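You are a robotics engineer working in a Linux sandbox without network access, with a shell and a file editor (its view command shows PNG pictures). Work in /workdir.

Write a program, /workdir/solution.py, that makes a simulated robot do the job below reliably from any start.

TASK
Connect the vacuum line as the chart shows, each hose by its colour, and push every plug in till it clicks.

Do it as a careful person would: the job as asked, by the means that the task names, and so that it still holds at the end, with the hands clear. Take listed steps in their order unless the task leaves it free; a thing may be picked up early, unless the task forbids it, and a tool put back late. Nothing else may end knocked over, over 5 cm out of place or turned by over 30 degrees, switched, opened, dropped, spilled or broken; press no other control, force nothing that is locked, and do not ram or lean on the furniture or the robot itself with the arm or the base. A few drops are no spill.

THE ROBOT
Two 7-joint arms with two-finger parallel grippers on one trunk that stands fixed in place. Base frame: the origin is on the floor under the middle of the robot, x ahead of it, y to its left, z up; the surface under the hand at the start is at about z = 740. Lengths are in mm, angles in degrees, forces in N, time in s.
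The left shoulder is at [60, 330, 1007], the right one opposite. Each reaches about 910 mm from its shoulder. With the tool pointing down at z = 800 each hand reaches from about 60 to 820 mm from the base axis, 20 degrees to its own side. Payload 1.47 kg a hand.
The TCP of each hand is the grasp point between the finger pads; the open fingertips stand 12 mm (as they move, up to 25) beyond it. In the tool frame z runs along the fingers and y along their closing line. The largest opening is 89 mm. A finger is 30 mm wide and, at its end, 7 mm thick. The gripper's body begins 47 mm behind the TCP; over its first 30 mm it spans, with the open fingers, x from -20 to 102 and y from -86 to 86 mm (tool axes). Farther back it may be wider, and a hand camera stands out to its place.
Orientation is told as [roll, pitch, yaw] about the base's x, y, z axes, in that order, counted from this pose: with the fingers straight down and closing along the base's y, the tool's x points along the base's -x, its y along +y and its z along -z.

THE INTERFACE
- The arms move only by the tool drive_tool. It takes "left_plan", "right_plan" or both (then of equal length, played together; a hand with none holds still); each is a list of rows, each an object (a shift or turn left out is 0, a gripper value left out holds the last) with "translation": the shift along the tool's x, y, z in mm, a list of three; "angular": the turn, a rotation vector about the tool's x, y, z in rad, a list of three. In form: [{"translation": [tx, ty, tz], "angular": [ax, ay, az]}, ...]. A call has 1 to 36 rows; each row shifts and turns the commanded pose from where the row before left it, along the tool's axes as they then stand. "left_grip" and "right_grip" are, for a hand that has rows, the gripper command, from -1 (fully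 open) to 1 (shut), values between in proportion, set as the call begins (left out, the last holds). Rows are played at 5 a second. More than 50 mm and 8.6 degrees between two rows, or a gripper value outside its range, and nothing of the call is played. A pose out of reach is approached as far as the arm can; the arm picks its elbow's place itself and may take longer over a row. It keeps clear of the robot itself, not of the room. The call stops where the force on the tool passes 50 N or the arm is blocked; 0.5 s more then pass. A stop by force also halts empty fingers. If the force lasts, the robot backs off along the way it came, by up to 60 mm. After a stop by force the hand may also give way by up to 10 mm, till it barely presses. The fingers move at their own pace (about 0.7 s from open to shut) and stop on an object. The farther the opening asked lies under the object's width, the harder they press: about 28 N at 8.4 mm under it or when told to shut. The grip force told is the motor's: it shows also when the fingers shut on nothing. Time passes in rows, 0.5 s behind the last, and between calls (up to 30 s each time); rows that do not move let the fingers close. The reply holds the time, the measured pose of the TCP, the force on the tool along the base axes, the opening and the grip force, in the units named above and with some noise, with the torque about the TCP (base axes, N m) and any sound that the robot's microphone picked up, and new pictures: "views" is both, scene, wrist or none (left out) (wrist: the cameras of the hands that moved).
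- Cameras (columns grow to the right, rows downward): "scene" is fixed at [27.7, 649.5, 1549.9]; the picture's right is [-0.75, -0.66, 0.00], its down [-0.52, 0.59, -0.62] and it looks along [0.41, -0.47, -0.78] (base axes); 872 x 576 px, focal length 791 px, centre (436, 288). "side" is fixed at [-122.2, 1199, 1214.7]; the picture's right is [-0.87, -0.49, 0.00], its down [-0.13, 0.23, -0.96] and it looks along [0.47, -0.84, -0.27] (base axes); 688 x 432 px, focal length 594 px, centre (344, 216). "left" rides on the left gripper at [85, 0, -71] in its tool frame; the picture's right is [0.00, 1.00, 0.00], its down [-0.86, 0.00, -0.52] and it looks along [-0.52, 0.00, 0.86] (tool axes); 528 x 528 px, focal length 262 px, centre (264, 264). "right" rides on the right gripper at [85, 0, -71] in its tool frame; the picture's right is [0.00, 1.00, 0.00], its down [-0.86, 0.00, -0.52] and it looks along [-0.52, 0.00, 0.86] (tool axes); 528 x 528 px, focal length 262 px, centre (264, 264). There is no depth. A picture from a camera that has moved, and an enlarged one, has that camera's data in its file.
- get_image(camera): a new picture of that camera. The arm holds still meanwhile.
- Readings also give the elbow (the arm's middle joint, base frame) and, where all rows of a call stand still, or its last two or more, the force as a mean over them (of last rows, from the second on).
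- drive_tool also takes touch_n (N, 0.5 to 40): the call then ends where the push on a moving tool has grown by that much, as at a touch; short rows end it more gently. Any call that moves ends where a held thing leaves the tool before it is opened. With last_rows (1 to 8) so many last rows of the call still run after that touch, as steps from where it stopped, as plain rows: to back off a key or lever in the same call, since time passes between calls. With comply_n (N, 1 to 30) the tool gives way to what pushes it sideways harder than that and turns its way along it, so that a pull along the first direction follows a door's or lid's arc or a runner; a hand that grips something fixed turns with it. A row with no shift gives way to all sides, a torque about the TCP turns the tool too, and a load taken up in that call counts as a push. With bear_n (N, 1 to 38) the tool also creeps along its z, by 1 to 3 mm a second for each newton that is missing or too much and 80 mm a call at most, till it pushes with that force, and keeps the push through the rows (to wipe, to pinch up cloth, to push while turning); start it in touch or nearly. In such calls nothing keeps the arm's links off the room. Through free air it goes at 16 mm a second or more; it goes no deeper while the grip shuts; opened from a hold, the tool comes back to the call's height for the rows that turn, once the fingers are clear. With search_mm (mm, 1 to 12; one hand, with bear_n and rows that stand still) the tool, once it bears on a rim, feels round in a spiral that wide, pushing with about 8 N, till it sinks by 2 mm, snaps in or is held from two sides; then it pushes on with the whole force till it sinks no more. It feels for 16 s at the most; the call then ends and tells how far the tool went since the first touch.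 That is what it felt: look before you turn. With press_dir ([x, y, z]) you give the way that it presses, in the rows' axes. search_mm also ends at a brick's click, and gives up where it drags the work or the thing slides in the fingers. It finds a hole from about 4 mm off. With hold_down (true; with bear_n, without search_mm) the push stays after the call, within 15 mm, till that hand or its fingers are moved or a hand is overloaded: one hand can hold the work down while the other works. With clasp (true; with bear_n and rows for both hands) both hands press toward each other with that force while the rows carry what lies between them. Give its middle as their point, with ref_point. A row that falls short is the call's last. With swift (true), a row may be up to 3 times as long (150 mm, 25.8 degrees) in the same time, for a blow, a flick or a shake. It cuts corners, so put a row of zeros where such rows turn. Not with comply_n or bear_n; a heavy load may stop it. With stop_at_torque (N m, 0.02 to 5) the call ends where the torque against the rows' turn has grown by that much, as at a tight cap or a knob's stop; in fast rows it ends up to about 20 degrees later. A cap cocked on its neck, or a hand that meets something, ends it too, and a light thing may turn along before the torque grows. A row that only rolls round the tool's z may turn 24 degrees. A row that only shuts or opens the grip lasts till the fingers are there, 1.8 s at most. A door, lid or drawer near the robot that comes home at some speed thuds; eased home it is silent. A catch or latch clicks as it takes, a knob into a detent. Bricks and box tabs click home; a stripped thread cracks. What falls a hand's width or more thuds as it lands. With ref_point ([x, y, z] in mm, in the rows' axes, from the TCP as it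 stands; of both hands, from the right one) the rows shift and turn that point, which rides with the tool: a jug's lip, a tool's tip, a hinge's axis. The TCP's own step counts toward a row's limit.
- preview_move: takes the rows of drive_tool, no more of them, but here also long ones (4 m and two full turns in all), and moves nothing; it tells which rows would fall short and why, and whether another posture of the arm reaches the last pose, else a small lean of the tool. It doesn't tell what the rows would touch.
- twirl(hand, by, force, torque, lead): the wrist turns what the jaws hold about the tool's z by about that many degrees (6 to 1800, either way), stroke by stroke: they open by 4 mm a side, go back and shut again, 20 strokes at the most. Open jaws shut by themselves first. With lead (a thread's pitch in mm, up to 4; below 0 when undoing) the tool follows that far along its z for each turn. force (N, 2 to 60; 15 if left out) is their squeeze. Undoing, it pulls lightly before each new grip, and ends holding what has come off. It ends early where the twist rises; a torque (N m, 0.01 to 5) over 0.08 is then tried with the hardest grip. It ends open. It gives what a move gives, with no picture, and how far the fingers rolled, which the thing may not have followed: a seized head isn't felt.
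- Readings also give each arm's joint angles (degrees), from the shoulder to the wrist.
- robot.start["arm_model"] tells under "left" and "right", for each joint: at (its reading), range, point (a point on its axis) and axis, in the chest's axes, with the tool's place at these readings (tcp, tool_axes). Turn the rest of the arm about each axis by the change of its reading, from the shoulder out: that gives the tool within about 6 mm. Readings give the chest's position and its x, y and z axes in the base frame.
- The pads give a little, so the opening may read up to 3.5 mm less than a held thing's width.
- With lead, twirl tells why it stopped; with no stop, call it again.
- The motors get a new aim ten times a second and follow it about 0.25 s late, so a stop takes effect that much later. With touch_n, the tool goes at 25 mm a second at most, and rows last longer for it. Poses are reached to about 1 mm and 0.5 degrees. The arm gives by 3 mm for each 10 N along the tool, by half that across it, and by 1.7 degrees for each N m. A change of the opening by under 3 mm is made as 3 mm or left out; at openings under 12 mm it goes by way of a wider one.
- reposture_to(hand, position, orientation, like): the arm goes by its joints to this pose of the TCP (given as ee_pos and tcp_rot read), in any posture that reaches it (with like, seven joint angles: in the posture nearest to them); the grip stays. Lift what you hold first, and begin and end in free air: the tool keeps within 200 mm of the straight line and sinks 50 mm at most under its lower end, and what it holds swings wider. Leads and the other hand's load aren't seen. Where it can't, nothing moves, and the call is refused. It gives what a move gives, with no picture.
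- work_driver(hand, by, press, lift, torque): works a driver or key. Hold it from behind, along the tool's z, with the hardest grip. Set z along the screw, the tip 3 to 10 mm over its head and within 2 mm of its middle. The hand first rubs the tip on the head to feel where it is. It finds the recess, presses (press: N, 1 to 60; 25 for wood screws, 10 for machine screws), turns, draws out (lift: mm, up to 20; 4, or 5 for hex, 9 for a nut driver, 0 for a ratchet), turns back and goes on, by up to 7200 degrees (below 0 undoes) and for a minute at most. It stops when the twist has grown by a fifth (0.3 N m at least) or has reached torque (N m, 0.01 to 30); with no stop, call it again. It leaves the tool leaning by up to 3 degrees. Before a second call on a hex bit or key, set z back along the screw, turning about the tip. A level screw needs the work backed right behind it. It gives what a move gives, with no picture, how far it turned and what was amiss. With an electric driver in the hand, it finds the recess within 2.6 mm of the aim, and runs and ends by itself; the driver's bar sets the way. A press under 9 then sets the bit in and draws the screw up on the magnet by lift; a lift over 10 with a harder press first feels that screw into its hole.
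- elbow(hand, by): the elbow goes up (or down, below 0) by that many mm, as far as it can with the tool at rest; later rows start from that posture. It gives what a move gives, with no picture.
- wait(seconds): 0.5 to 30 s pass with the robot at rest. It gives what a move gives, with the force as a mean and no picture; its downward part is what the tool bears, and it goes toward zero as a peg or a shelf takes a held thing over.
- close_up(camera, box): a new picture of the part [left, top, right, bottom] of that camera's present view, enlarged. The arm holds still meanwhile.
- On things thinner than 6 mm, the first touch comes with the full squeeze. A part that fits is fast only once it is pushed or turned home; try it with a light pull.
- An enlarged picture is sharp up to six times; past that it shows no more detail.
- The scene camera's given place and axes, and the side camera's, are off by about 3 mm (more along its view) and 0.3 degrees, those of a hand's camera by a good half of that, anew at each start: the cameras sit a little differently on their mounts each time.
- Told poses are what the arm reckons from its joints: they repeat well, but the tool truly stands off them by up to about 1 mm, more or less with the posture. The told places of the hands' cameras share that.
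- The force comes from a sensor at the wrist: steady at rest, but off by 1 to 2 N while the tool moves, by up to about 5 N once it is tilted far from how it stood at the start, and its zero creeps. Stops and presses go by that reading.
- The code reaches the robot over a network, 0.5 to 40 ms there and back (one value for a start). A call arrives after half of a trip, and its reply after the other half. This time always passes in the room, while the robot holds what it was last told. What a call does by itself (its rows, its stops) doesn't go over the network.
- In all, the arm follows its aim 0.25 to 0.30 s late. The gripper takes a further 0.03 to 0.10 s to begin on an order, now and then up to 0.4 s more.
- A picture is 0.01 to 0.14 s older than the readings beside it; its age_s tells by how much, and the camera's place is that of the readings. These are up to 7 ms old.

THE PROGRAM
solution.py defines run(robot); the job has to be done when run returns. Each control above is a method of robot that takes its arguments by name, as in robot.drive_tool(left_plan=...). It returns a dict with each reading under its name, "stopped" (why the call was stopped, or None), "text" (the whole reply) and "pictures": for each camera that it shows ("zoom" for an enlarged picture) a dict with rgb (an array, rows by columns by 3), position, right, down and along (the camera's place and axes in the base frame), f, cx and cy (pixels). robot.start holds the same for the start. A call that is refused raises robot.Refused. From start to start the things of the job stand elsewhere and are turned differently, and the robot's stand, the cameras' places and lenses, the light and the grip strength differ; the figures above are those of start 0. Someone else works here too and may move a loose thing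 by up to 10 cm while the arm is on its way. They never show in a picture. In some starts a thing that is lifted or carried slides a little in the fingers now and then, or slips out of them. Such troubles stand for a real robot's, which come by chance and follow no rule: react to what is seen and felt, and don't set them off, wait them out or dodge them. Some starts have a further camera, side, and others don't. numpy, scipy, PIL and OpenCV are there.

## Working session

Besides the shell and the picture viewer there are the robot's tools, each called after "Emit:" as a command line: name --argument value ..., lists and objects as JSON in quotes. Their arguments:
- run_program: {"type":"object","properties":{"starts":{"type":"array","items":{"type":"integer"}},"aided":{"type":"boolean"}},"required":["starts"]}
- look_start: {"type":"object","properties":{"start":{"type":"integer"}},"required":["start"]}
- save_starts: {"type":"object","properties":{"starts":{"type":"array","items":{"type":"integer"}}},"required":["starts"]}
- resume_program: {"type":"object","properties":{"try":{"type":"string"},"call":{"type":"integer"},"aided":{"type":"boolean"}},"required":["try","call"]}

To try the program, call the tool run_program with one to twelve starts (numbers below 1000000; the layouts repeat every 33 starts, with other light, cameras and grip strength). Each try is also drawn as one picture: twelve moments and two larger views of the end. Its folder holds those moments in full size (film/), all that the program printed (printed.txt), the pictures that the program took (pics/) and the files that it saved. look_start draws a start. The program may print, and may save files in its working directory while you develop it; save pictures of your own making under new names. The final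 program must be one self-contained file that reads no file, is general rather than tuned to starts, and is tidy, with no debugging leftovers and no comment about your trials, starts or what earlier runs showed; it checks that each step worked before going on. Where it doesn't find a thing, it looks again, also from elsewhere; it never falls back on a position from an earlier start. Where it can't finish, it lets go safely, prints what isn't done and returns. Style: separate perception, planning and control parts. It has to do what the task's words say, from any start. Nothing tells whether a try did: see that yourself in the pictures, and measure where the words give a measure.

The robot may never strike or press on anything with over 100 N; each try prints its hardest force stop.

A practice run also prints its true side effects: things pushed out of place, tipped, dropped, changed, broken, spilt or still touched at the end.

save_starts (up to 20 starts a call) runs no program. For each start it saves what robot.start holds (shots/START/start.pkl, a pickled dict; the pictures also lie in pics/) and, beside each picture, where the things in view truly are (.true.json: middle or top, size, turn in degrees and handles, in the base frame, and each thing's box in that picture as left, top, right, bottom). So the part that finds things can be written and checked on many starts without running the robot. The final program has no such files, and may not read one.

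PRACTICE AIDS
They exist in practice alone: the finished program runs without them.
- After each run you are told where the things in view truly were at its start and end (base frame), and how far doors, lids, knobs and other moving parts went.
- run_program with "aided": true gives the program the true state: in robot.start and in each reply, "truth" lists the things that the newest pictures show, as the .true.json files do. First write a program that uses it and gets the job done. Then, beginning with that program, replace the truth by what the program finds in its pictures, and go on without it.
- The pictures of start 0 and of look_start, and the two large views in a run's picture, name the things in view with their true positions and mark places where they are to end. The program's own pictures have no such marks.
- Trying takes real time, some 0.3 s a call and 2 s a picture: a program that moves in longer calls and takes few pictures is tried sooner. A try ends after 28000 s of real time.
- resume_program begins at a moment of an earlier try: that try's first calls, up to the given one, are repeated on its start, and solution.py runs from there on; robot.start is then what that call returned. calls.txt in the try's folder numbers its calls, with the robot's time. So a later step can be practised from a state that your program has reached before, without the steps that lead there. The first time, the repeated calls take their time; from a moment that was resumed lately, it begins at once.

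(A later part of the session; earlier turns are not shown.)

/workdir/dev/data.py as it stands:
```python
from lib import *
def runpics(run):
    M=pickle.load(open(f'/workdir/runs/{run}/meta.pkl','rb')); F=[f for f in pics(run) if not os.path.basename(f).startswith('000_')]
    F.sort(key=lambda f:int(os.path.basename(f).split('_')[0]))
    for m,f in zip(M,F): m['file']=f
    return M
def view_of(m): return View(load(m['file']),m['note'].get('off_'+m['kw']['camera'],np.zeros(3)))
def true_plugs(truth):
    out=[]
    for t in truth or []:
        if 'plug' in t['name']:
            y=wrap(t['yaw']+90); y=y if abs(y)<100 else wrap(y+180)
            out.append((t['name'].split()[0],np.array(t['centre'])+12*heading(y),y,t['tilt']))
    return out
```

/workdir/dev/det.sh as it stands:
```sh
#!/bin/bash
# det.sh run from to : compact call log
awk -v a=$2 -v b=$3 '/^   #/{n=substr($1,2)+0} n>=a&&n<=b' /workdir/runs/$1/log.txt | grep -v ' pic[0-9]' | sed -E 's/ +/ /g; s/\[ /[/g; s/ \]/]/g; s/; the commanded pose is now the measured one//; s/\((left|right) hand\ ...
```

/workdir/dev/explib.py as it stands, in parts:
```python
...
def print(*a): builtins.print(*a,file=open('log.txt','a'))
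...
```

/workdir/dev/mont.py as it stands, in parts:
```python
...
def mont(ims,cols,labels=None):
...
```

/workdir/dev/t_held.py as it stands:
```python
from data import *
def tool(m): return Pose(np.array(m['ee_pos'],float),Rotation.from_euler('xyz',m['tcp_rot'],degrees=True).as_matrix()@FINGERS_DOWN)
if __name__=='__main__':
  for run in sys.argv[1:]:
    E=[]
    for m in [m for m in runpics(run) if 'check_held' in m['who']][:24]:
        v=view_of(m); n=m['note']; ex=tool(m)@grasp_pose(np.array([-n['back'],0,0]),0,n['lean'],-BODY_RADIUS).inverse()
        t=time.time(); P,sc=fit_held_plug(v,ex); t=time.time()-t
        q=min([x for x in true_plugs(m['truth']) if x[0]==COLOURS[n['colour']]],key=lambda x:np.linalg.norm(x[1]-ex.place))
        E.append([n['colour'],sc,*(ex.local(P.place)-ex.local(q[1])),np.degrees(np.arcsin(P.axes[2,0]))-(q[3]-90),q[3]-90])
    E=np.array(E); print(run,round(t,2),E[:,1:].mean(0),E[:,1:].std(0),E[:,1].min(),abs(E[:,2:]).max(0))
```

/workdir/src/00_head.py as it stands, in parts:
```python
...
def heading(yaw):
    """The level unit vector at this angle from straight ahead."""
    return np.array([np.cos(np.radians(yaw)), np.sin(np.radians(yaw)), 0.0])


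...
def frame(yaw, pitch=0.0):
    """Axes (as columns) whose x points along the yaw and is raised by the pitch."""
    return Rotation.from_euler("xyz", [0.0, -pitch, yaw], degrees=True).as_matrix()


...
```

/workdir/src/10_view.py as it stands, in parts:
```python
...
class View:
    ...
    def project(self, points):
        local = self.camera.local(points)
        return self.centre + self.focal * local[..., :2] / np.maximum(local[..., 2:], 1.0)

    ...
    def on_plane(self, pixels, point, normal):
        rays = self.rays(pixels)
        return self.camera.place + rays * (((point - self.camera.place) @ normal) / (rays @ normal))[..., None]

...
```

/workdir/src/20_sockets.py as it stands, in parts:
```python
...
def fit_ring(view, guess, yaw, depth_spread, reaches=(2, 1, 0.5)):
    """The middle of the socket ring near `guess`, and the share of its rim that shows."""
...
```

View /workdir/runs/009_start5/film.png

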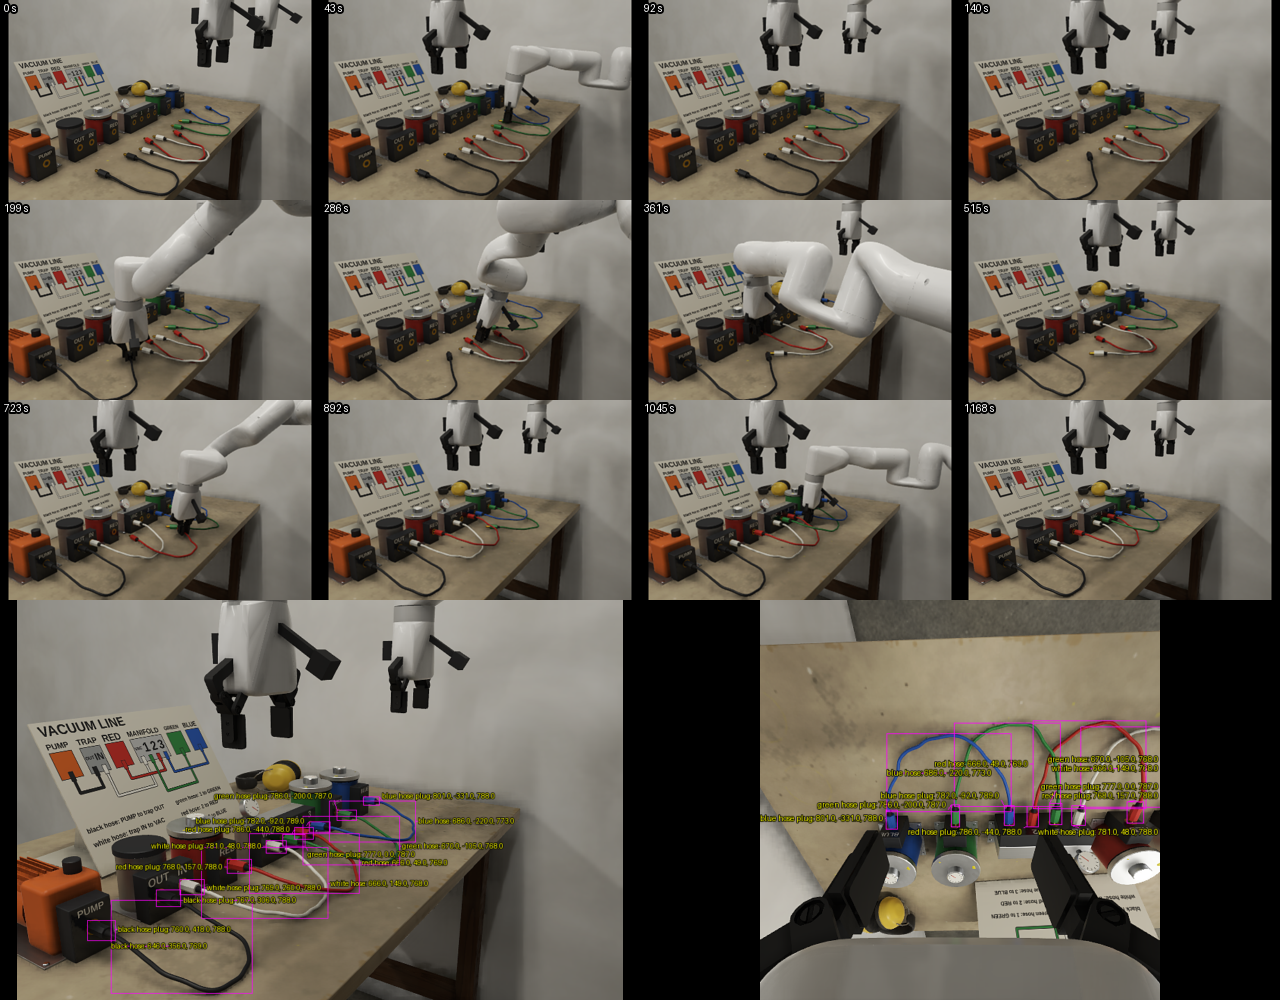

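```bash
cd /workdir && cat dev/lib.py dev/common.py dev/mont.py; python3 dev/mont.py view/m.png 3 runs/009_start0/pics/{036,041,062}_zoom.png runs/009_start0/pics/$(ls runs/009_start0/pics | grep -E '^4(3[0-9]).*zoom.png' | tail -1) ; bash dev/det.sh 009_start0 30 47; bash dev/det.sh 009_start5 38 48
```

```text
from common import *
import time
exec(''.join(open(f).read() for f in sorted(glob.glob('/workdir/src/[0-9]*.py'))),globals())
def pics(run): return sorted(glob.glob(f'/workdir/runs/{run}/pics/*.png'))
import json,pickle,glob,os,sys,numpy as np,cv2
sys.path.insert(0,'/workdir'); sys.path.insert(0,'/workdir/dev')
from mont import mont
np.set_printoptions(precision=2,suppress=True,linewidth=170)
def load(png):
    c=json.load(open(png[:-4]+'.json'))
    for k in ('position','right','down','along'): c[k]=np.array(c[k],float)
    c['rgb']=cv2.imread(png)[...,::-1].copy()
    return c
def proj(c,P):
    d=np.asarray(P,float)-c['position']; z=d@c['along']
    return np.stack([c['cx']+c['f']*(d@c['right'])/z-.5,c['cy']+c['f']*(d@c['down'])/z-.5],-1)
def ray(c,uv):
    uv=np.asarray(uv,float)
    d=c['along']+((uv[...,:1]+.5-c['cx'])*c['right']+(uv[...,1:]+.5-c['cy'])*c['down'])/c['f']
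    return d/np.linalg.norm(d,axis=-1,keepdims=True)
def tri(obs):
    A=np.zeros((3,3));b=np.zeros(3)
    for o,d in obs:
        M=np.eye(3)-np.outer(d,d);A+=M;b+=M@o
    p=np.linalg.solve(A,b)
    return p,[np.linalg.norm(np.cross(p-o,d)) for o,d in obs]
import sys,cv2,numpy as np
def mont(ims,cols,labels=None):
    h=max(i.shape[0] for i in ims); w=max(i.shape[1] for i in ims)
    rows=(len(ims)+cols-1)//cols
    o=np.zeros((rows*h,cols*w,3),np.uint8)
    for k,i in enumerate(ims):
        if i.ndim==2: i=cv2.cvtColor(i,cv2.COLOR_GRAY2BGR)
        i=i.copy()
        if labels: cv2.putText(i,str(labels[k]),(4,18),0,0.6,(0,255,255),2)
        o[k//cols*h:k//cols*h+i.shape[0],k%cols*w:k%cols*w+i.shape[1]]=i
    return o
if __name__=='__main__':
    out,cols,*fs=sys.argv[1:]
    cv2.imwrite(out,mont([cv2.imread(f) for f in fs],int(cols),[f.replace('shots/','').replace('pics/','').replace('.png','')[-22:] for f in fs]))
 #30 t=38.2 rep l reposture [501.3 319.4 962.4] [0.1 0.2 1.3] F [0. 0.1 0.] w 88.8 0.0 q [-84 47 105 120 -46 80 -141]
ROUTE left 8 10
SEEN 1.8 (array([-0.7, 0.9, 1.1]), 0, 90) hold (20.0, 40.0, 8) out 0.0
 #32 t=39.9 dri l descend [445.8 317.2 877.3] [0. -7.9 1.1] F [0.1 -0.5 -0.3] w 28.4 0.0 q [-99 53 106 144 -62 64 -132]
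 #33 t=44.6 dri l descend [445.7 317.1 775.9] [0. -7.9 1.1] F [0. 0.2 0.1] w 28.4 0.0 q [-88 51 84 146 -78 51 -124]
 #34 t=46.8 dri l descend [446.5 317.9 766.8] [0. -8. 1.1] F [-0.1 0.2 0.5] w 28.4 0.1 q [-86 52 82 146 -80 50 -123] stopped in row 8 : TOUCH
 #35 t=47.7 dri l take [446.5 318. 767.1] [0. -8. 1.1] F [-0.3 0.3 1.1] w 16.8 27.7 q [-86 52 82 146 -80 50 -123]
HELD True (array([0.4, -0.2, -1.]), 90) 16.8
 #37 t=48.5 dri l connect [446.4 317.9 769.6] [0. -8. 1.1] F [-0.1 0.1 -0.3] w 16.8 28.0 q [-87 52 82 146 -79 50 -124]
 #38 t=51.2 dri l connect [446.6 318. 821.2] [0. -8. 1.1] F [-0.1 0.2 -0.4] w 16.8 27.9 q [-94 51 95 146 -70 56 -129]
 #39 t=52.7 dri l connect [462.5 304.4 821.] [-0.3 -8.2 1.7] F [-0.1 0.1 -0.4] w 16.8 27.9 q [-89 50 92 143 -69 55 -127]
 #40 t=54.3 dri l connect [461.9 303.4 798.9] [0. -7.9 1.6] F [0. 0.3 -0.3] w 16.8 27.8 q [-85 50 87 143 -73 53 -125]
HELD True (array([0. , 0.4, -1.8]), 90) 16.8
 #42 t=55.2 dri l push_in [465.3 305.1 798.8] [0.2 -8.2 1.6] F [0.3 0.6 -0.6] w 16.8 27.9 q [-85 50 87 143 -73 53 -125]
 #43 t=63.3 dri l push_in [497.1 305.8 798.6] [1.5 2.3 1.7] F [-3.4 -0.4 1.1] w 16.8 28.2 q [-71 52 81 128 -61 64 -132] went: [17.5, 0.3, 0.0] heard: snap stopped in row 10 : it sank and bears again, or is held from two sides
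PUSH True aim [-4.3 1. 0.] 0.78 went [39.3 -0.3 -0.2] pitch 10
 #44 t=64.3 dri l withdraw [497.6 306. 798.7] [1.5 2.2 1.7] F [-0.5 0.3 0.2] w 24.4 0.1 q [-71 52 81 128 -61 64 -132]
 #45 t=65.6 dri l withdraw [493.2 306.4 856.6] [1.5 2.2 1.7] F [0.2 0.4 -0.2] w 24.4 0.0 q [-77 49 90 127 -54 69 -136]
 #46 t=66.9 dri l withdraw [412. 302.3 981.8] [1.4 2. 1.7] F [0. 0. 0.1] w 24.4 0.1 q [-97 52 122 132 -42 86 -135]
 #47 t=68.3 dri l withdraw [412. 302.3 981.5] [1.5 2.1 1.7] F [0.1 0.2 -0.2] w 88.8 0.2 q [-97 52 122 132 -42 87 -135]
 #38 t=49.4 dri r connect [678. -154.8 830.3] [0.3 -7.8 23.6] F [0. 0.3 -0.3] w 16.7 27.9 q [-33 92 100 86 -96 93 -152]
 #39 t=53.6 dri r connect [748.8 -201. 829.] [0.1 -8.3 3.3] F [0.4 0.7 -0.8] w 16.7 27.7 q [-26 89 99 66 -98 92 -144]
 #40 t=55.1 dri r connect [750.8 -201.1 806.7] [-0.2 -7.8 2.8] F [0.4 0.6 -0.3] w 16.7 27.4 q [-25 91 98 65 -100 91 -144]
HELD True (array([1.2, 0.6, -1.6]), 90) 16.7
 #42 t=56.2 dri r push_in [756.2 -202.5 807.3] [0.1 -8.2 2.8] F [0.4 0.5 0.1] w 16.7 27.7 q [-25 91 98 64 -100 90 -144]
 #43 t=74.8 dri r push_in [777.4 -202.8 806.8] [1.7 -7.6 3.1] F [-8.4 2.2 -0.1] w 16.7 27.9 q [-19 88 94 52 -94 87 -150] went: [6.5, -0.3, 0.3]
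PUSH False aim [-0.7 -2.5 0.] 0.45 went [28.1 -0.7 -0.1] pitch 0
 #44 t=75.8 dri r connect [775.7 -203. 806.6] [1.7 -7.6 3.3] F [-3.8 0.5 -0.4] w 16.7 27.5 q [-20 88 94 53 -93 86 -150] stopped in row 2 : TOUCH
SETBACK the plug did not get into its socket
 #45 t=77.2 dri r withdraw [775.7 -203. 806.7] [1.7 -7.6 3.3] F [0.4 0.4 -0.3] w 24.5 0.0 q [-20 88 94 53 -93 86 -150]
 #46 t=78.6 dri r withdraw [772.2 -205.6 865.3] [1.3 -7.9 2.9] F [0.1 0.6 0.1] w 24.5 0.1 q [-20 83 94 53 -90 90 -150]
 #47 t=80.2 dri r withdraw [698.9 -206.8 989.4] [1.6 -7.9 3.3] F [0.6 0.6 0.2] w 24.5 0.0 q [-31 74 105 70 -83 102 -141]
 #48 t=81.6 dri r withdraw [699. -206.6 989.3] [1.6 -7.8 3.3] F [0.4 0.5 0.] w 88.7 0.1 q [-31 74 105 70 -83 102 -141][ WARN:0@0.015] global loadsave.cpp:275 findDecoder imread_('runs/009_start0/pics/041_zoom.png'): can't open/read file: check file path/integrity
Traceback (most recent call last):
  File "/workdir/dev/mont.py", line 14, in <module>
    cv2.imwrite(out,mont([cv2.imread(f) for f in fs],int(cols),[f.replace('shots/','').replace('pics/','').replace('.png','')[-22:] for f in fs]))
                    ~~~~^^^^^^^^^^^^^^^^^^^^^^^^^^^^^^^^^^^^^^^^^^^^^^^^^^^^^^^^^^^^^^^^^^^^^^^^^^^^^^^^^^^^^^^^^^^^^^^^^^^^^^^^^^^^^^^^^^^^^^^^^
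  File "/workdir/dev/mont.py", line 3, in mont
    h=max(i.shape[0] for i in ims); w=max(i.shape[1] for i in ims)
  File "/workdir/dev/mont.py", line 3, in <genexpr>
    h=max(i.shape[0] for i in ims); w=max(i.shape[1] for i in ims)
          ^^^^^^^
AttributeError: 'NoneType' object has no attribute 'shape'
```

View /workdir/view/m.png

```text
The path /workdir/view/m.png does not exist. Please provide a valid path.
```

```bash
cd /workdir/dev && python3 -c "
from data import *
M=[m for m in runpics('009_start0') if 'check_held' in m['who']]
N=[m for m in runpics('009_start5') if 'check_held' in m['who']]
S=[M[0],M[1],M[3],M[21],N[7],N[13]]
ims=[cv2.resize(cv2.imread(m['file']),(400,400),interpolation=cv2.INTER_AREA) for m in S]
cv2.imwrite('../view/m.png',mont(ims,3,[m['file'][-12:-4] for m in S]))
"
```

```text
(no output)
```

View /workdir/view/m.png

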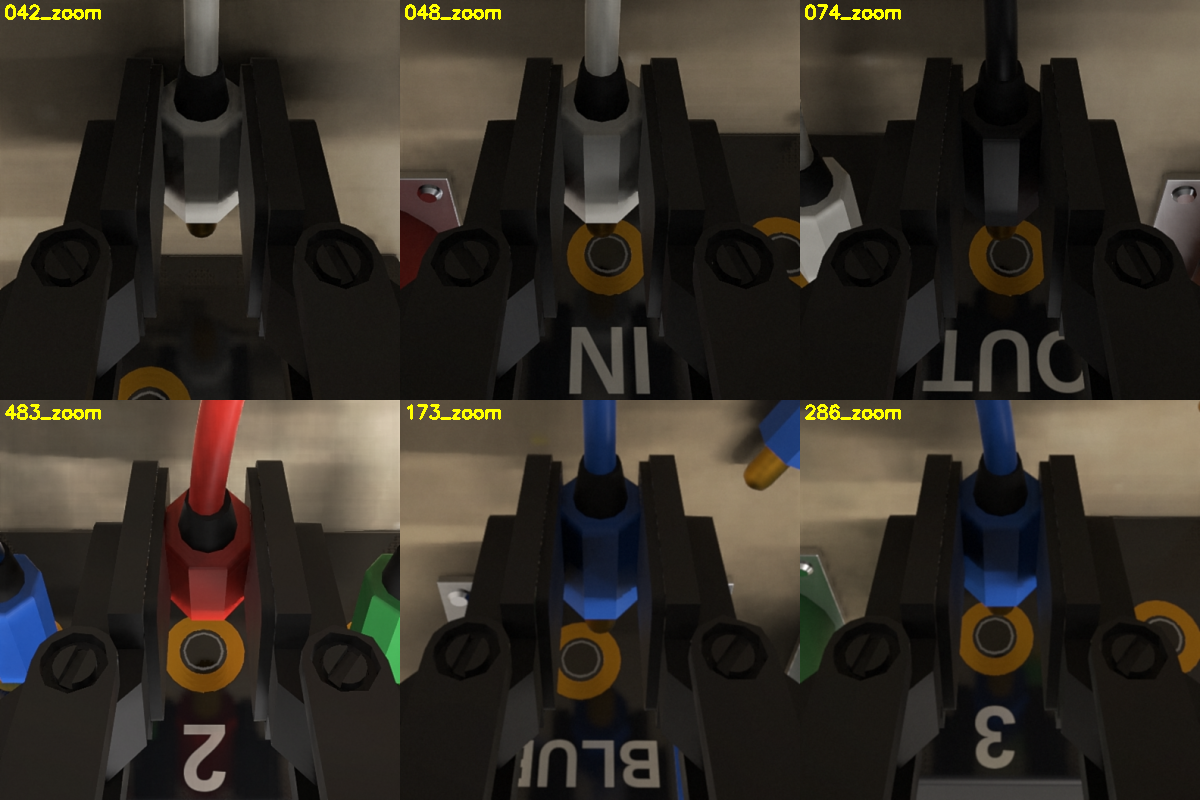

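```bash
cd /workdir/dev && cat > t_seat.py <<'E'
from t_held import *
for run in sys.argv[1:]:
    M=runpics(run); S,yaw,top,depth=M[-1]['note']['bench']; A=frame(yaw)
    T={}
    for m in M[-6:]:
        for q in true_plugs(m['truth']):
            k=np.linalg.norm(S-q[1],axis=1).argmin()
            if np.linalg.norm(S[k]-q[1])<15 and k in m['note']['seated']: T[k]=q[1]
    print(run,'top',top)
    for m in M:
        if 'check_held' in m['who'] and m['ee_pos'][2]>top+45 and m['note']['socket'] in T:
            k=m['note']['socket']; v=view_of(m); n=m['note']
            ring,share=fit_ring(v,S[k],yaw,0.5,(4,2,1,.5))
            r2,s2=fit_ring(v,ring,yaw,6,(2,1,.5))
            r3=v.on_plane(v.project(r2),T[k],heading(yaw))
            print(k,'true-est',(T[k]-S[k])@A,'free-true',(r2-T[k])@A,round(s2,2),'onpanel-true',(r3-T[k])@A)
E
python3 t_seat.py 009_start0 009_start5; grep -n "" ../runs/006_start0/printed.txt | cut -c1-200 | head -5; ls ../runs/006_start0
```

```text
009_start0 top 741.8411038701722
2 true-est [ 2.73  0.77 -1.84] free-true [-0.75  0.29 -1.55] 0.78 onpanel-true [-0.    0.29 -1.98]
1 true-est [ 3.08  1.4  -1.84] free-true [-1.32  0.44 -1.66] 0.74 onpanel-true [ 0.    0.45 -2.36]
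0 true-est [ 3.38  2.78 -1.84] free-true [-1.46 -0.27 -1.98] 0.76 onpanel-true [ 0.   -0.24 -2.79]
4 true-est [ 1.96  0.81 -1.84] free-true [-0.42 -0.44 -1.24] 0.89 onpanel-true [ 0.   -0.44 -1.46]
3 true-est [ 2.73 -0.55 -1.84] free-true [-1.22  0.02 -1.32] 0.8 onpanel-true [-0.    0.02 -1.98]
9 true-est [ 1.36 -0.96 -1.84] free-true [-0.86 -0.38 -0.95] 0.8 onpanel-true [-0.   -0.37 -1.41]
5 true-est [ 1.6  -0.43 -1.84] free-true [-0.23  0.95 -1.57] 0.81 onpanel-true [ 0.    0.95 -1.71]
8 true-est [ 1.6  -1.9  -1.84] free-true [-0.53 -0.56 -1.19] 0.75 onpanel-true [ 0.   -0.58 -1.48]
7 true-est [ 1.84 -1.45 -1.84] free-true [-0.93  0.7  -1.2 ] 0.74 onpanel-true [ 0.    0.72 -1.72]
009_start5 top 749.6411038701722
0 true-est [ 6.23  2.85 -1.64] free-true [-0.68 -0.06 -1.97] 0.84 onpanel-true [ 0.   -0.06 -2.31]
1 true-est [ 6.62  2.99 -1.64] free-true [-1.24  0.62 -1.85] 0.81 onpanel-true [ 0.    0.65 -2.5 ]
9 true-est [ 6.6  -5.11 -1.64] free-true [-0.61 -0.26 -2.06] 0.72 onpanel-true [-0.   -0.28 -2.39]
4 true-est [ 6.98  0.37 -1.64] free-true [-0.93 -0.23 -1.84] 0.79 onpanel-true [-0.   -0.25 -2.2 ]
1 true-est [ 6.62  2.99 -1.64] free-true [-1.17  0.46 -1.54] 0.81 onpanel-true [ 0.    0.49 -2.11]
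2 true-est [ 6.23  2.69 -1.64] free-true [-0.95  0.06 -2.15] 0.86 onpanel-true [-0.    0.09 -2.63]
6 true-est [ 7.14 -1.11 -1.64] free-true [-0.35 -0.14 -2.04] 0.76 onpanel-true [-0.   -0.15 -2.17]
calls.txt
film
film.png
log.txt
pics
printed.txt
solution.py
```

```bash
cd /workdir/dev && grep -h BENCH ../runs/00[789]*/log.txt | cut -c1-200; cat collect.py | head -60; ls ../runs/005_start0/pics | grep png | tr '\n' ' '; ls ../runs/005_start0
```

```text
BENCH [520.3  89.8 738.9] 1.8 inf true top 740.7 [array([-0.5,  0.4, -0.8]), array([-1.2, -0.3, -2.2])]
BENCH [518.1  88.9 741.8] 1.8 303.0 true top 740.7 [array([-0.5,  0.4, -0.8]), array([-1.2, -0.3, -2.2])]
BENCH [783.4  45.2 751.2] 3.1 inf true top 747.7 [array([-0.4,  1. ,  1.7]), array([-0.3,  0.7, -3.4])]
BENCH [786.3  44.8 749.4] 3.1 295.0 true top 747.7 [array([-0.4,  1. ,  1.7]), array([-0.3,  0.7, -3.4])]
BENCH [520.3  89.7 738.9] 1.8 inf true top 740.7 [array([-0.5,  0.4, -0.8]), array([-1.2, -0.3, -2.2])]
BENCH [518.2  88.8 741.8] 1.8 305.0 true top 740.7 [array([-0.5,  0.4, -0.8]), array([-1.2, -0.3, -2.2])]
BENCH [783.6  45.2 751.1] 3.1 inf true top 747.7 [array([-0.4,  1. ,  1.7]), array([-0.3,  0.7, -3.4])]
BENCH [786.   44.9 749.6] 3.1 296.0 true top 747.7 [array([-0.4,  1. ,  1.7]), array([-0.3,  0.7, -3.4])]
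def run(robot):
    link=Link(robot); arms={h:Arm(link,h) for h in('left','right')}
    order=sorted(arms.values(),key=lambda a:a.side*a.pose.place[1])
    views=[];full={h:[a.lens] for h,a in arms.items()}
    for a in order: a.reposture(*relaxed_pose(a.kinematics,np.array([400,200*a.side,1050.]),0,20))
    for h,a in arms.items():
        full[h].append(a.look()); o=camera_offset(full[h],a.pose,a.opening); log('offset',h,o)
        if o is not None: a.camera_offset=o
        NOTE['off_'+h]=a.camera_offset
        for u in (0,248): views.append(View(link.call('close_up',camera=h,box=[u,90,u+280,370])['pictures']['zoom'],a.camera_offset))
    bench=find_bench(views); bench=find_bench(views,bench.yaw); log(bench)
    NOTE['bench']=(bench.sockets,bench.yaw,bench.top)
    def watch(a,out=230): return a.reposture(*relaxed_pose(a.kinematics,bench.pose.apply([-165,a.side*out,WATCH_HEIGHT]),bench.yaw))
    watch(arms['right'],330)
    a=arms['left']; a.reposture(*relaxed_pose(a.kinematics,bench.pose.apply([-40,40,340]),bench.yaw,40)); NOTE['tag']='chart'; a.look(); a.look_at(bench.pose.apply([330,0,150]),700)
    for a in arms.values(): watch(a)
    wiring=['black','black','white','red','white','green','red','blue','green','blue']
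    free=set(range(10)); K={h:a.kinematics for h,a in arms.items()}
    def plugs(truth):
        out=[]
        for t in truth:
            if 'plug' in t['name']:
                y=wrap(t['yaw']+90); y=y if abs(y)<100 else wrap(y+180)
                out.append((t['name'].split()[0],np.array(t['centre'])+10*heading(y),y,t['tilt']))
        return out
    def near(c,p): 
        l=[x for x in plugs(link.readings['truth']) if x[0]==c]
        return min(l,key=lambda x:np.linalg.norm(x[1]-p)) if l else None
    for it in range(13):
        if not free: break
        NOTE['tag']='watch'; P=[]
        for a in arms.values():
            a.look(); P+=[x for x in plugs(link.readings['truth']) if x[1][2]<bench.top+28 and not any(np.linalg.norm(x[1]-y[1])<3 for y in P)]
        if not P: break
        c,p,yaw,_=max(P,key=lambda x:bench.pose.local(x[1])[0])
        S=[i for i in sorted(free) if wiring[i]==c]
        if not S: break
        other=[x for x in P if x[0]==c and x[1] is not p]
        k=S[0] if not other or bench.pose.local(p)[1]>bench.pose.local(other[0][1])[1] else S[-1]
        sock=bench.sockets[k]; n=heading(bench.yaw); t=_time.time()
        routes=plan_routes(K,bench,p+GRIP_POINT*heading(yaw),yaw,sock+GRIP_POINT*n,bench.yaw)
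        log('PLUG',c,p,yaw,'->',k,[(r.hand,r.lean,round(r.cost),r.joints.round().astype(int)) for r in routes[:2]],round(_time.time()-t,1))
        NOTE.update(colour=c,socket=k)
        r=routes[0]; a=arms[r.hand]; b=arms['left' if r.hand=='right' else 'right']
        watch(b,max(230,330+max(b.side*bench.pose.local(x)[1] for x in(p,sock,r.hover.place))))
        if not a.reposture(r.hover,r.joints): a.move(r.hover)
        NOTE['tag']='hover'; a.look_at(p-20*heading(yaw),170)
        c,p,yaw,_=near(c,p) or (c,p,yaw,0)
        g=grasp_pose(p+GRIP_POINT*heading(yaw),yaw,r.lean,bench.top)
        a.move(g.moved(130*UP),g.moved(40*UP),opening=30)
        NOTE['tag']='low'; a.look_at(p-20*heading(yaw),100)
        q=near(c,p)
        if q is None or np.linalg.norm(q[1]-p)>4:
            log('MOVED',q); a.move(g.moved(200*UP),opening=89); watch(a); watch(b); continue
        a.move(g.moved(-8*UP),step=4,touch_n=3); log('TOUCH',round(a.pose.place[2]-g.place[2],1),'true top',p[2]-8.5,'est',round(bench.top,1),r.hand,r.lean)
        a.grip(0)
        def inhand(tag):
            NOTE['tag']=tag; a.look_at(a.pose.apply([-15,0,17]),85); q=near(c,a.pose.place)
            if q: log('INHAND',tag,a.pose.local(q[1]),q[2:],a.opening)
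            return q
000_left.png 000_right.png 000_scene.png 000_side.png 004_left.png 005_zoom.png 006_zoom.png 007_right.png 008_zoom.png 009_zoom.png 011_left.png 012_zoom.png 015_left.png 018_right.png calls.txt
film
film.png
pics
printed.txt
solution.py
```

```bash
cd /workdir && cut -c1-200 runs/006_start0/log.txt | sed -E 's/ +/ /g' | head -70
```

```text
rep [430, 300, 1000] [0, 0, 0] -> 7.3 [430.0, 300.4, 999.7] [-0.1, 0.0, 0.0] F [0.1, 0.1, 0.0] T [-0.03, 0.0, 0.0] w 88.8 0.0 [ 17 -21 -11 132 -4 69 -172] []
go [444. 317. 800.] [0 0 1] -> 10.2 [443.5, 317.2, 800.2] [0.0, 0.2, 1.2] F [0.3, 0.2, 0.3] T [-0.04, 0.03, 0.0] w 32.0 0.0 [ 95 -35 -95 142 -51 47 -140] []
go [444. 317. 766.5] [0 0 1] -> 12.1 [444.3, 316.7, 766.5] [0.3, -0.3, 0.7] F [0.0, 0.1, 0.1] T [-0.02, -0.01, 0.0] w 32.0 0.0 [ 103 -36 -105 142 -57 43 -136] []
rel [0 0 0] 1 -> 13.0 [444.3, 316.7, 766.5] [0.3, -0.3, 0.7] F [-0.1, 0.2, 0.2] T [-0.03, 0.0, 0.0] w 16.4 27.8 [ 103 -36 -105 142 -57 43 -136] []
rel [ 0. 0. 31.5] None -> 14.1 [444.0, 317.1, 798.2] [0.3, -0.3, 0.7] F [0.1, 0.0, -0.4] T [-0.01, 0.01, 0.0] w 16.4 27.6 [ 95 -35 -95 143 -52 47 -140] []
--- plain (0, 0)
go [465. 305.2 798. ] [0. 0. 1.8] -> 14.8 [465.5, 304.7, 797.6] [0.0, 0.2, 2.0] F [-0.3, 0.2, -0.5] T [-0.02, -0.05, -0.01] w 16.4 27.6 [ 103 -36 -100 138 -51 48 -138] []
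go [465. 305.2 798. ] [0. 0. 1.8] -> 15.6 [464.7, 305.4, 798.4] [0.0, 0.2, 1.9] F [-0.1, 0.0, -0.3] T [-0.01, -0.01, -0.01] w 16.4 28.1 [ 103 -36 -100 138 -51 48 -138] []
rel [12. 0.4 0. ] None -> 16.9 [476.3, 305.6, 798.0] [0.0, 0.3, 1.9] F [-3.4, 0.2, 1.0] T [0.0, 0.0, 0.01] w 16.4 27.4 [ 106 -37 -102 136 -51 49 -138] []
rel [30. 0.9 0. ] None -> 20.4 [490.9, 305.8, 797.2] [0.2, 2.2, 1.6] F [-35.8, 2.9, 14.3] T [0.06, 0.6, 0.1] w 16.4 27.7 [ 111 -38 -106 131 -49 52 -140] ['heard: snap']
 truth [([502.0, 306.0, 780.0], -88.0, 90), ([461.0, 201.0, 749.0], -87.0, 90)]
rel [-40. -1.2 -0. ] None -> 23.0 [466.6, 305.3, 796.8] [-0.2, -0.3, 1.7] F [-0.2, 0.0, -0.5] T [0.01, -0.02, -0.01] w 16.4 27.4 [ 103 -36 -101 138 -51 47 -138] ['heard: pop']
 truth [([479.0, 305.0, 780.0], -89.0, 91), ([461.0, 201.0, 749.0], -90.0, 90)]
--- plain (1.5, 0)
go [465. 306.7 798. ] [0. 0. 1.8] -> 23.7 [465.5, 307.0, 797.4] [0.2, 0.1, 1.7] F [0.0, -0.1, -0.3] T [0.02, 0.01, -0.01] w 16.4 28.3 [ 103 -36 -100 138 -51 48 -138] []
go [465. 306.7 798. ] [0. 0. 1.8] -> 24.5 [464.7, 306.3, 798.5] [0.2, 0.0, 1.7] F [0.0, 0.0, -0.3] T [0.0, -0.01, 0.0] w 16.4 27.7 [ 103 -35 -100 138 -51 48 -138] []
rel [12. 0.4 0. ] None -> 26.0 [476.6, 306.8, 797.3] [-0.3, -0.1, 2.0] F [-1.6, -1.8, -0.8] T [-0.05, 0.02, -0.08] w 16.4 28.1 [ 105 -37 -102 136 -51 48 -138] []
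rel [30. 0.9 0. ] None -> 29.5 [491.3, 306.2, 797.4] [0.0, 1.9, 1.7] F [-34.6, 1.1, 13.9] T [0.0, 0.47, 0.02] w 16.4 28.6 [ 110 -39 -105 131 -50 52 -140] ['heard: snap']
 truth [([502.0, 306.0, 780.0], -88.0, 90), ([461.0, 201.0, 749.0], -89.0, 90)]
rel [-40. -1.2 -0. ] None -> 32.1 [467.1, 306.3, 797.2] [-0.2, -0.1, 2.0] F [0.0, 0.1, -0.4] T [0.0, 0.0, -0.01] w 16.8 27.9 [ 103 -36 -101 138 -51 47 -138] ['heard: pop']
 truth [([479.0, 306.0, 780.0], -88.0, 91), ([461.0, 201.0, 749.0], -90.0, 90)]
--- plain (2.5, 0)
go [465. 307.7 798. ] [0. 0. 1.8] -> 32.8 [465.2, 309.1, 798.2] [0.2, 0.2, 2.0] F [0.1, 0.1, -0.4] T [-0.01, 0.01, -0.01] w 16.4 28.0 [ 103 -35 -100 138 -50 48 -139] []
go [465. 307.7 798. ] [0. 0. 1.8] -> 33.6 [465.1, 307.0, 798.1] [-0.3, -0.1, 1.5] F [-0.1, 0.1, -0.3] T [-0.01, -0.02, -0.01] w 16.4 28.5 [ 102 -36 -100 138 -51 47 -139] []
rel [12. 0.4 0. ] None -> 34.9 [476.7, 307.3, 797.8] [-0.3, -0.1, 1.4] F [-0.5, -0.3, -0.6] T [-0.02, -0.02, -0.02] w 16.4 27.9 [ 105 -36 -102 136 -51 48 -139] []
rel [30. 0.9 0. ] None -> 38.4 [491.2, 306.2, 797.2] [0.1, 1.8, 1.4] F [-33.9, 0.9, 13.8] T [0.02, 0.41, 0.15] w 16.4 27.6 [ 110 -39 -106 131 -50 52 -140] ['heard: snap']
 truth [([502.0, 306.0, 780.0], -88.0, 90), ([461.0, 201.0, 749.0], -90.0, 90)]
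rel [-40. -1.2 -0. ] None -> 41.0 [466.8, 307.0, 796.8] [-0.2, -0.1, 1.4] F [0.0, 0.2, -0.3] T [-0.02, 0.0, -0.01] w 16.4 27.7 [ 103 -35 -101 138 -51 47 -139] ['heard: pop']
 truth [([478.0, 307.0, 780.0], -89.0, 91), ([461.0, 201.0, 749.0], -90.0, 90)]
--- plain (0, 2.5)
go [465. 305.2 800.5] [0. 0. 1.8] -> 41.7 [465.1, 305.1, 800.2] [0.2, 0.2, 2.0] F [0.1, 0.2, -0.3] T [-0.02, 0.01, -0.01] w 16.4 28.1 [ 103 -35 -100 138 -50 48 -138] []
go [465. 305.2 800.5] [0. 0. 1.8] -> 42.5 [464.9, 305.1, 801.1] [-0.2, -0.1, 1.9] F [-0.1, 0.0, -0.3] T [0.0, -0.01, -0.01] w 16.4 27.7 [ 102 -35 -99 138 -50 47 -139] []
rel [12. 0.4 0. ] None -> 43.8 [475.9, 305.3, 799.4] [-0.2, 0.2, 1.9] F [-3.1, 0.0, -1.8] T [-0.03, 0.08, -0.01] w 16.4 27.5 [ 105 -36 -102 136 -50 48 -139] []
rel [30. 0.9 0. ] None -> 47.3 [491.6, 306.1, 797.3] [0.1, 1.8, 1.8] F [-32.5, 3.3, 8.8] T [0.03, 0.32, 0.01] w 16.4 27.7 [ 111 -38 -106 131 -50 52 -140] ['heard: snap']
 truth [([502.0, 306.0, 780.0], -88.0, 90), ([462.0, 201.0, 749.0], -90.0, 90)]
rel [-40. -1.2 -0. ] None -> 49.9 [467.4, 305.0, 799.5] [-0.2, -0.1, 1.9] F [0.0, 0.3, -0.4] T [-0.04, 0.0, -0.01] w 16.4 28.3 [ 103 -35 -100 138 -50 47 -139] ['heard: pop']
 truth [([479.0, 305.0, 782.0], -88.0, 88), ([462.0, 201.0, 749.0], -90.0, 90)]
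--- bear (0, 0)
go [465. 305.2 798. ] [0. 0. 1.8] -> 50.6 [464.0, 305.3, 798.4] [0.2, 0.2, 1.4] F [0.0, 0.2, -0.3] T [-0.03, 0.0, 0.0] w 16.4 27.9 [ 103 -35 -100 138 -50 47 -139] []
go [465. 305.2 798. ] [0. 0. 1.8] -> 51.4 [465.6, 305.5, 798.4] [-0.2, -0.1, 2.0] F [-0.1, 0.2, -0.5] T [-0.03, -0.01, -0.01] w 16.4 27.9 [ 103 -35 -100 138 -50 47 -139] []
rel [0. 0. 0.] None -> 54.9 [492.9, 306.0, 796.9] [0.2, 2.2, 1.8] F [-35.8, 4.5, 14.4] T [0.03, 0.58, 0.03] w 16.4 27.7 [ 111 -39 -106 130 -49 52 -140] ['heard: snap']
 truth [([502.0, 306.0, 780.0], -88.0, 90), ([462.0, 201.0, 749.0], -90.0, 90)]
rel [-40. -1.2 -0. ] None -> 57.4 [469.0, 305.3, 796.2] [-0.2, -0.1, 1.9] F [0.2, 0.2, -0.3] T [-0.02, 0.02, -0.01] w 16.4 28.0 [ 104 -36 -101 138 -51 47 -138] ['heard: pop']
 truth [([479.0, 305.0, 780.0], -88.0, 91), ([462.0, 201.0, 749.0], -90.0, 90)]
--- comply (1.5, 0)
go [465. 306.7 798. ] [0. 0. 1.8] -> 58.2 [464.5, 306.6, 797.6] [-0.2, -0.1, 2.0] F [0.2, 0.3, -0.4] T [-0.04, 0.02, -0.01] w 16.4 28.2 [ 102 -36 -100 138 -51 47 -138] []
go [465. 306.7 798. ] [0. 0. 1.8] -> 58.9 [465.5, 306.8, 798.2] [0.2, 0.2, 1.9] F [0.1, 0.2, -0.4] T [-0.02, 0.01, 0.0] w 16.4 28.4 [ 103 -36 -100 138 -51 48 -138] []
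rel [0. 0. 0.] None -> 62.4 [494.5, 306.2, 797.0] [0.2, 3.9, 1.7] F [-34.0, -0.5, 3.5] T [-0.01, 0.51, 0.0] w 16.4 27.8 [ 112 -40 -106 128 -49 55 -141] ['heard: snap']
 truth [([502.0, 306.0, 780.0], -88.0, 90), ([462.0, 201.0, 749.0], -90.0, 90)]
rel [-40. -1.2 -0. ] None -> 65.0 [472.4, 307.5, 801.2] [-0.1, 1.3, 2.2] F [0.2, 0.2, -0.3] T [-0.03, 0.02, 0.0] w 16.8 28.2 [ 104 -37 -101 136 -50 50 -139] ['heard: pop']
 truth [([481.0, 308.0, 783.0], -88.0, 87), ([462.0, 201.0, 749.0], -90.0, 90)]
--- comply (0, 2.5)
go [465. 305.2 800.5] [0. 0. 1.8] -> 65.7 [463.9, 305.0, 799.7] [0.2, 0.2, 1.7] F [-0.1, 0.3, -0.4] T [-0.03, -0.01, -0.01] w 16.8 27.6 [ 102 -36 -99 138 -51 48 -138] []
go [465. 305.2 800.5] [0. 0. 1.8] -> 66.5 [466.1, 304.9, 801.2] [0.2, 0.2, 1.6] F [0.1, 0.2, -0.4] T [-0.03, 0.02, 0.0] w 16.8 28.0 [ 102 -36 -99 138 -51 49 -138] []
rel [0. 0. 0.] None -> 70.0 [496.3, 306.1, 797.8] [0.4, 3.9, 1.8] F [-34.9, 1.0, 3.1] T [-0.03, 0.46, 0.0] w 16.4 27.9 [ 113 -41 -106 128 -49 56 -140] ['heard: snap']
 truth [([502.0, 306.0, 780.0], -88.0, 90), ([462.0, 201.0, 749.0], -90.0, 90)]
rel [-40. -1.2 -0. ] None -> 72.6 [472.9, 306.9, 802.4] [0.2, 1.4, 2.1] F [0.0, 0.1, -0.3] T [-0.01, -0.01, -0.01] w 16.8 28.3 [ 104 -38 -100 135 -50 51 -138] ['heard: pop']
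 truth [([480.0, 307.0, 784.0], -88.0, 88), ([462.0, 201.0, 749.0], -90.0, 90)]
--- search (0, 0)
go [465. 305.2 798. ] [0. 0. 1.8] -> 73.3 [465.0, 304.6, 798.1] [0.1, 0.0, 1.6] F [0.0, 0.3, -0.3] T [-0.05, -0.01, 0.0] w 16.8 27.7 [ 102 -37 -100 138 -52 48 -137] []
go [465. 305.2 798. ] [0. 0. 1.8] -> 74.0 [465.5, 306.4, 797.8] [0.1, 0.0, 2.1] F [0.0, 0.3, -0.4] T [-0.04, 0.0, 0.0] w 16.8 28.1 [ 102 -37 -100 138 -52 48 -137] []
rel [0. 0. 0.] None -> 78.8 [497.0, 306.2, 798.7] [0.2, 4.9, 1.8] F [-1.5, 0.8, 0.2] T [-0.05, -0.09, 0.03] w 16.4 27.7 [ 113 -42 -106 127 -49 57 -140] ['the left tool went since the first touch:
 truth [([502.0, 306.0, 781.0], -88.0, 89), ([462.0, 200.0, 749.0], -89.0, 90)]
rel [-40. -1.2 -0. ] None -> 81.4 [457.3, 304.9, 798.7] [0.2, 5.0, 1.7] F [0.0, 0.3, -0.4] T [-0.04, 0.0, 0.0] w 16.4 27.9 [ 104 -39 -100 135 -49 55 -139] ['heard: pop']
 truth [([462.0, 305.0, 781.0], -88.0, 89), ([462.0, 201.0, 749.0], -90.0, 90)]
--- search (3.5, 0)
go [465. 308.7 798. ] [0. 0. 1.8] -> 82.1 [464.9, 308.5, 798.6] [-0.1, 0.2, 1.7] F [0.1, 0.2, -0.3] T [-0.03, 0.0, 0.0] w 16.4 27.4 [ 102 -38 -99 138 -53 50 -138] []
go [465. 308.7 798. ] [0. 0. 1.8] -> 82.9 [464.6, 309.3, 797.3] [0.3, -0.2, 1.7] F [0.2, 0.1, -0.3] T [-0.03, 0.03, -0.01] w 16.4 28.0 [ 102 -38 -99 138 -54 49 -137] []
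rel [0. 0. 0.] None -> 87.4 [497.2, 306.7, 797.9] [-0.7, 4.1, 1.6] F [-3.4, -1.1, 2.8] T [-0.07, -0.04, -0.02] w 16.4 28.1 [ 111 -43 -105 128 -50 57 -140] ['the left tool went since the first tou
 truth [([502.0, 306.0, 780.0], -88.0, 90), ([462.0, 200.0, 749.0], -89.0, 90)]
```

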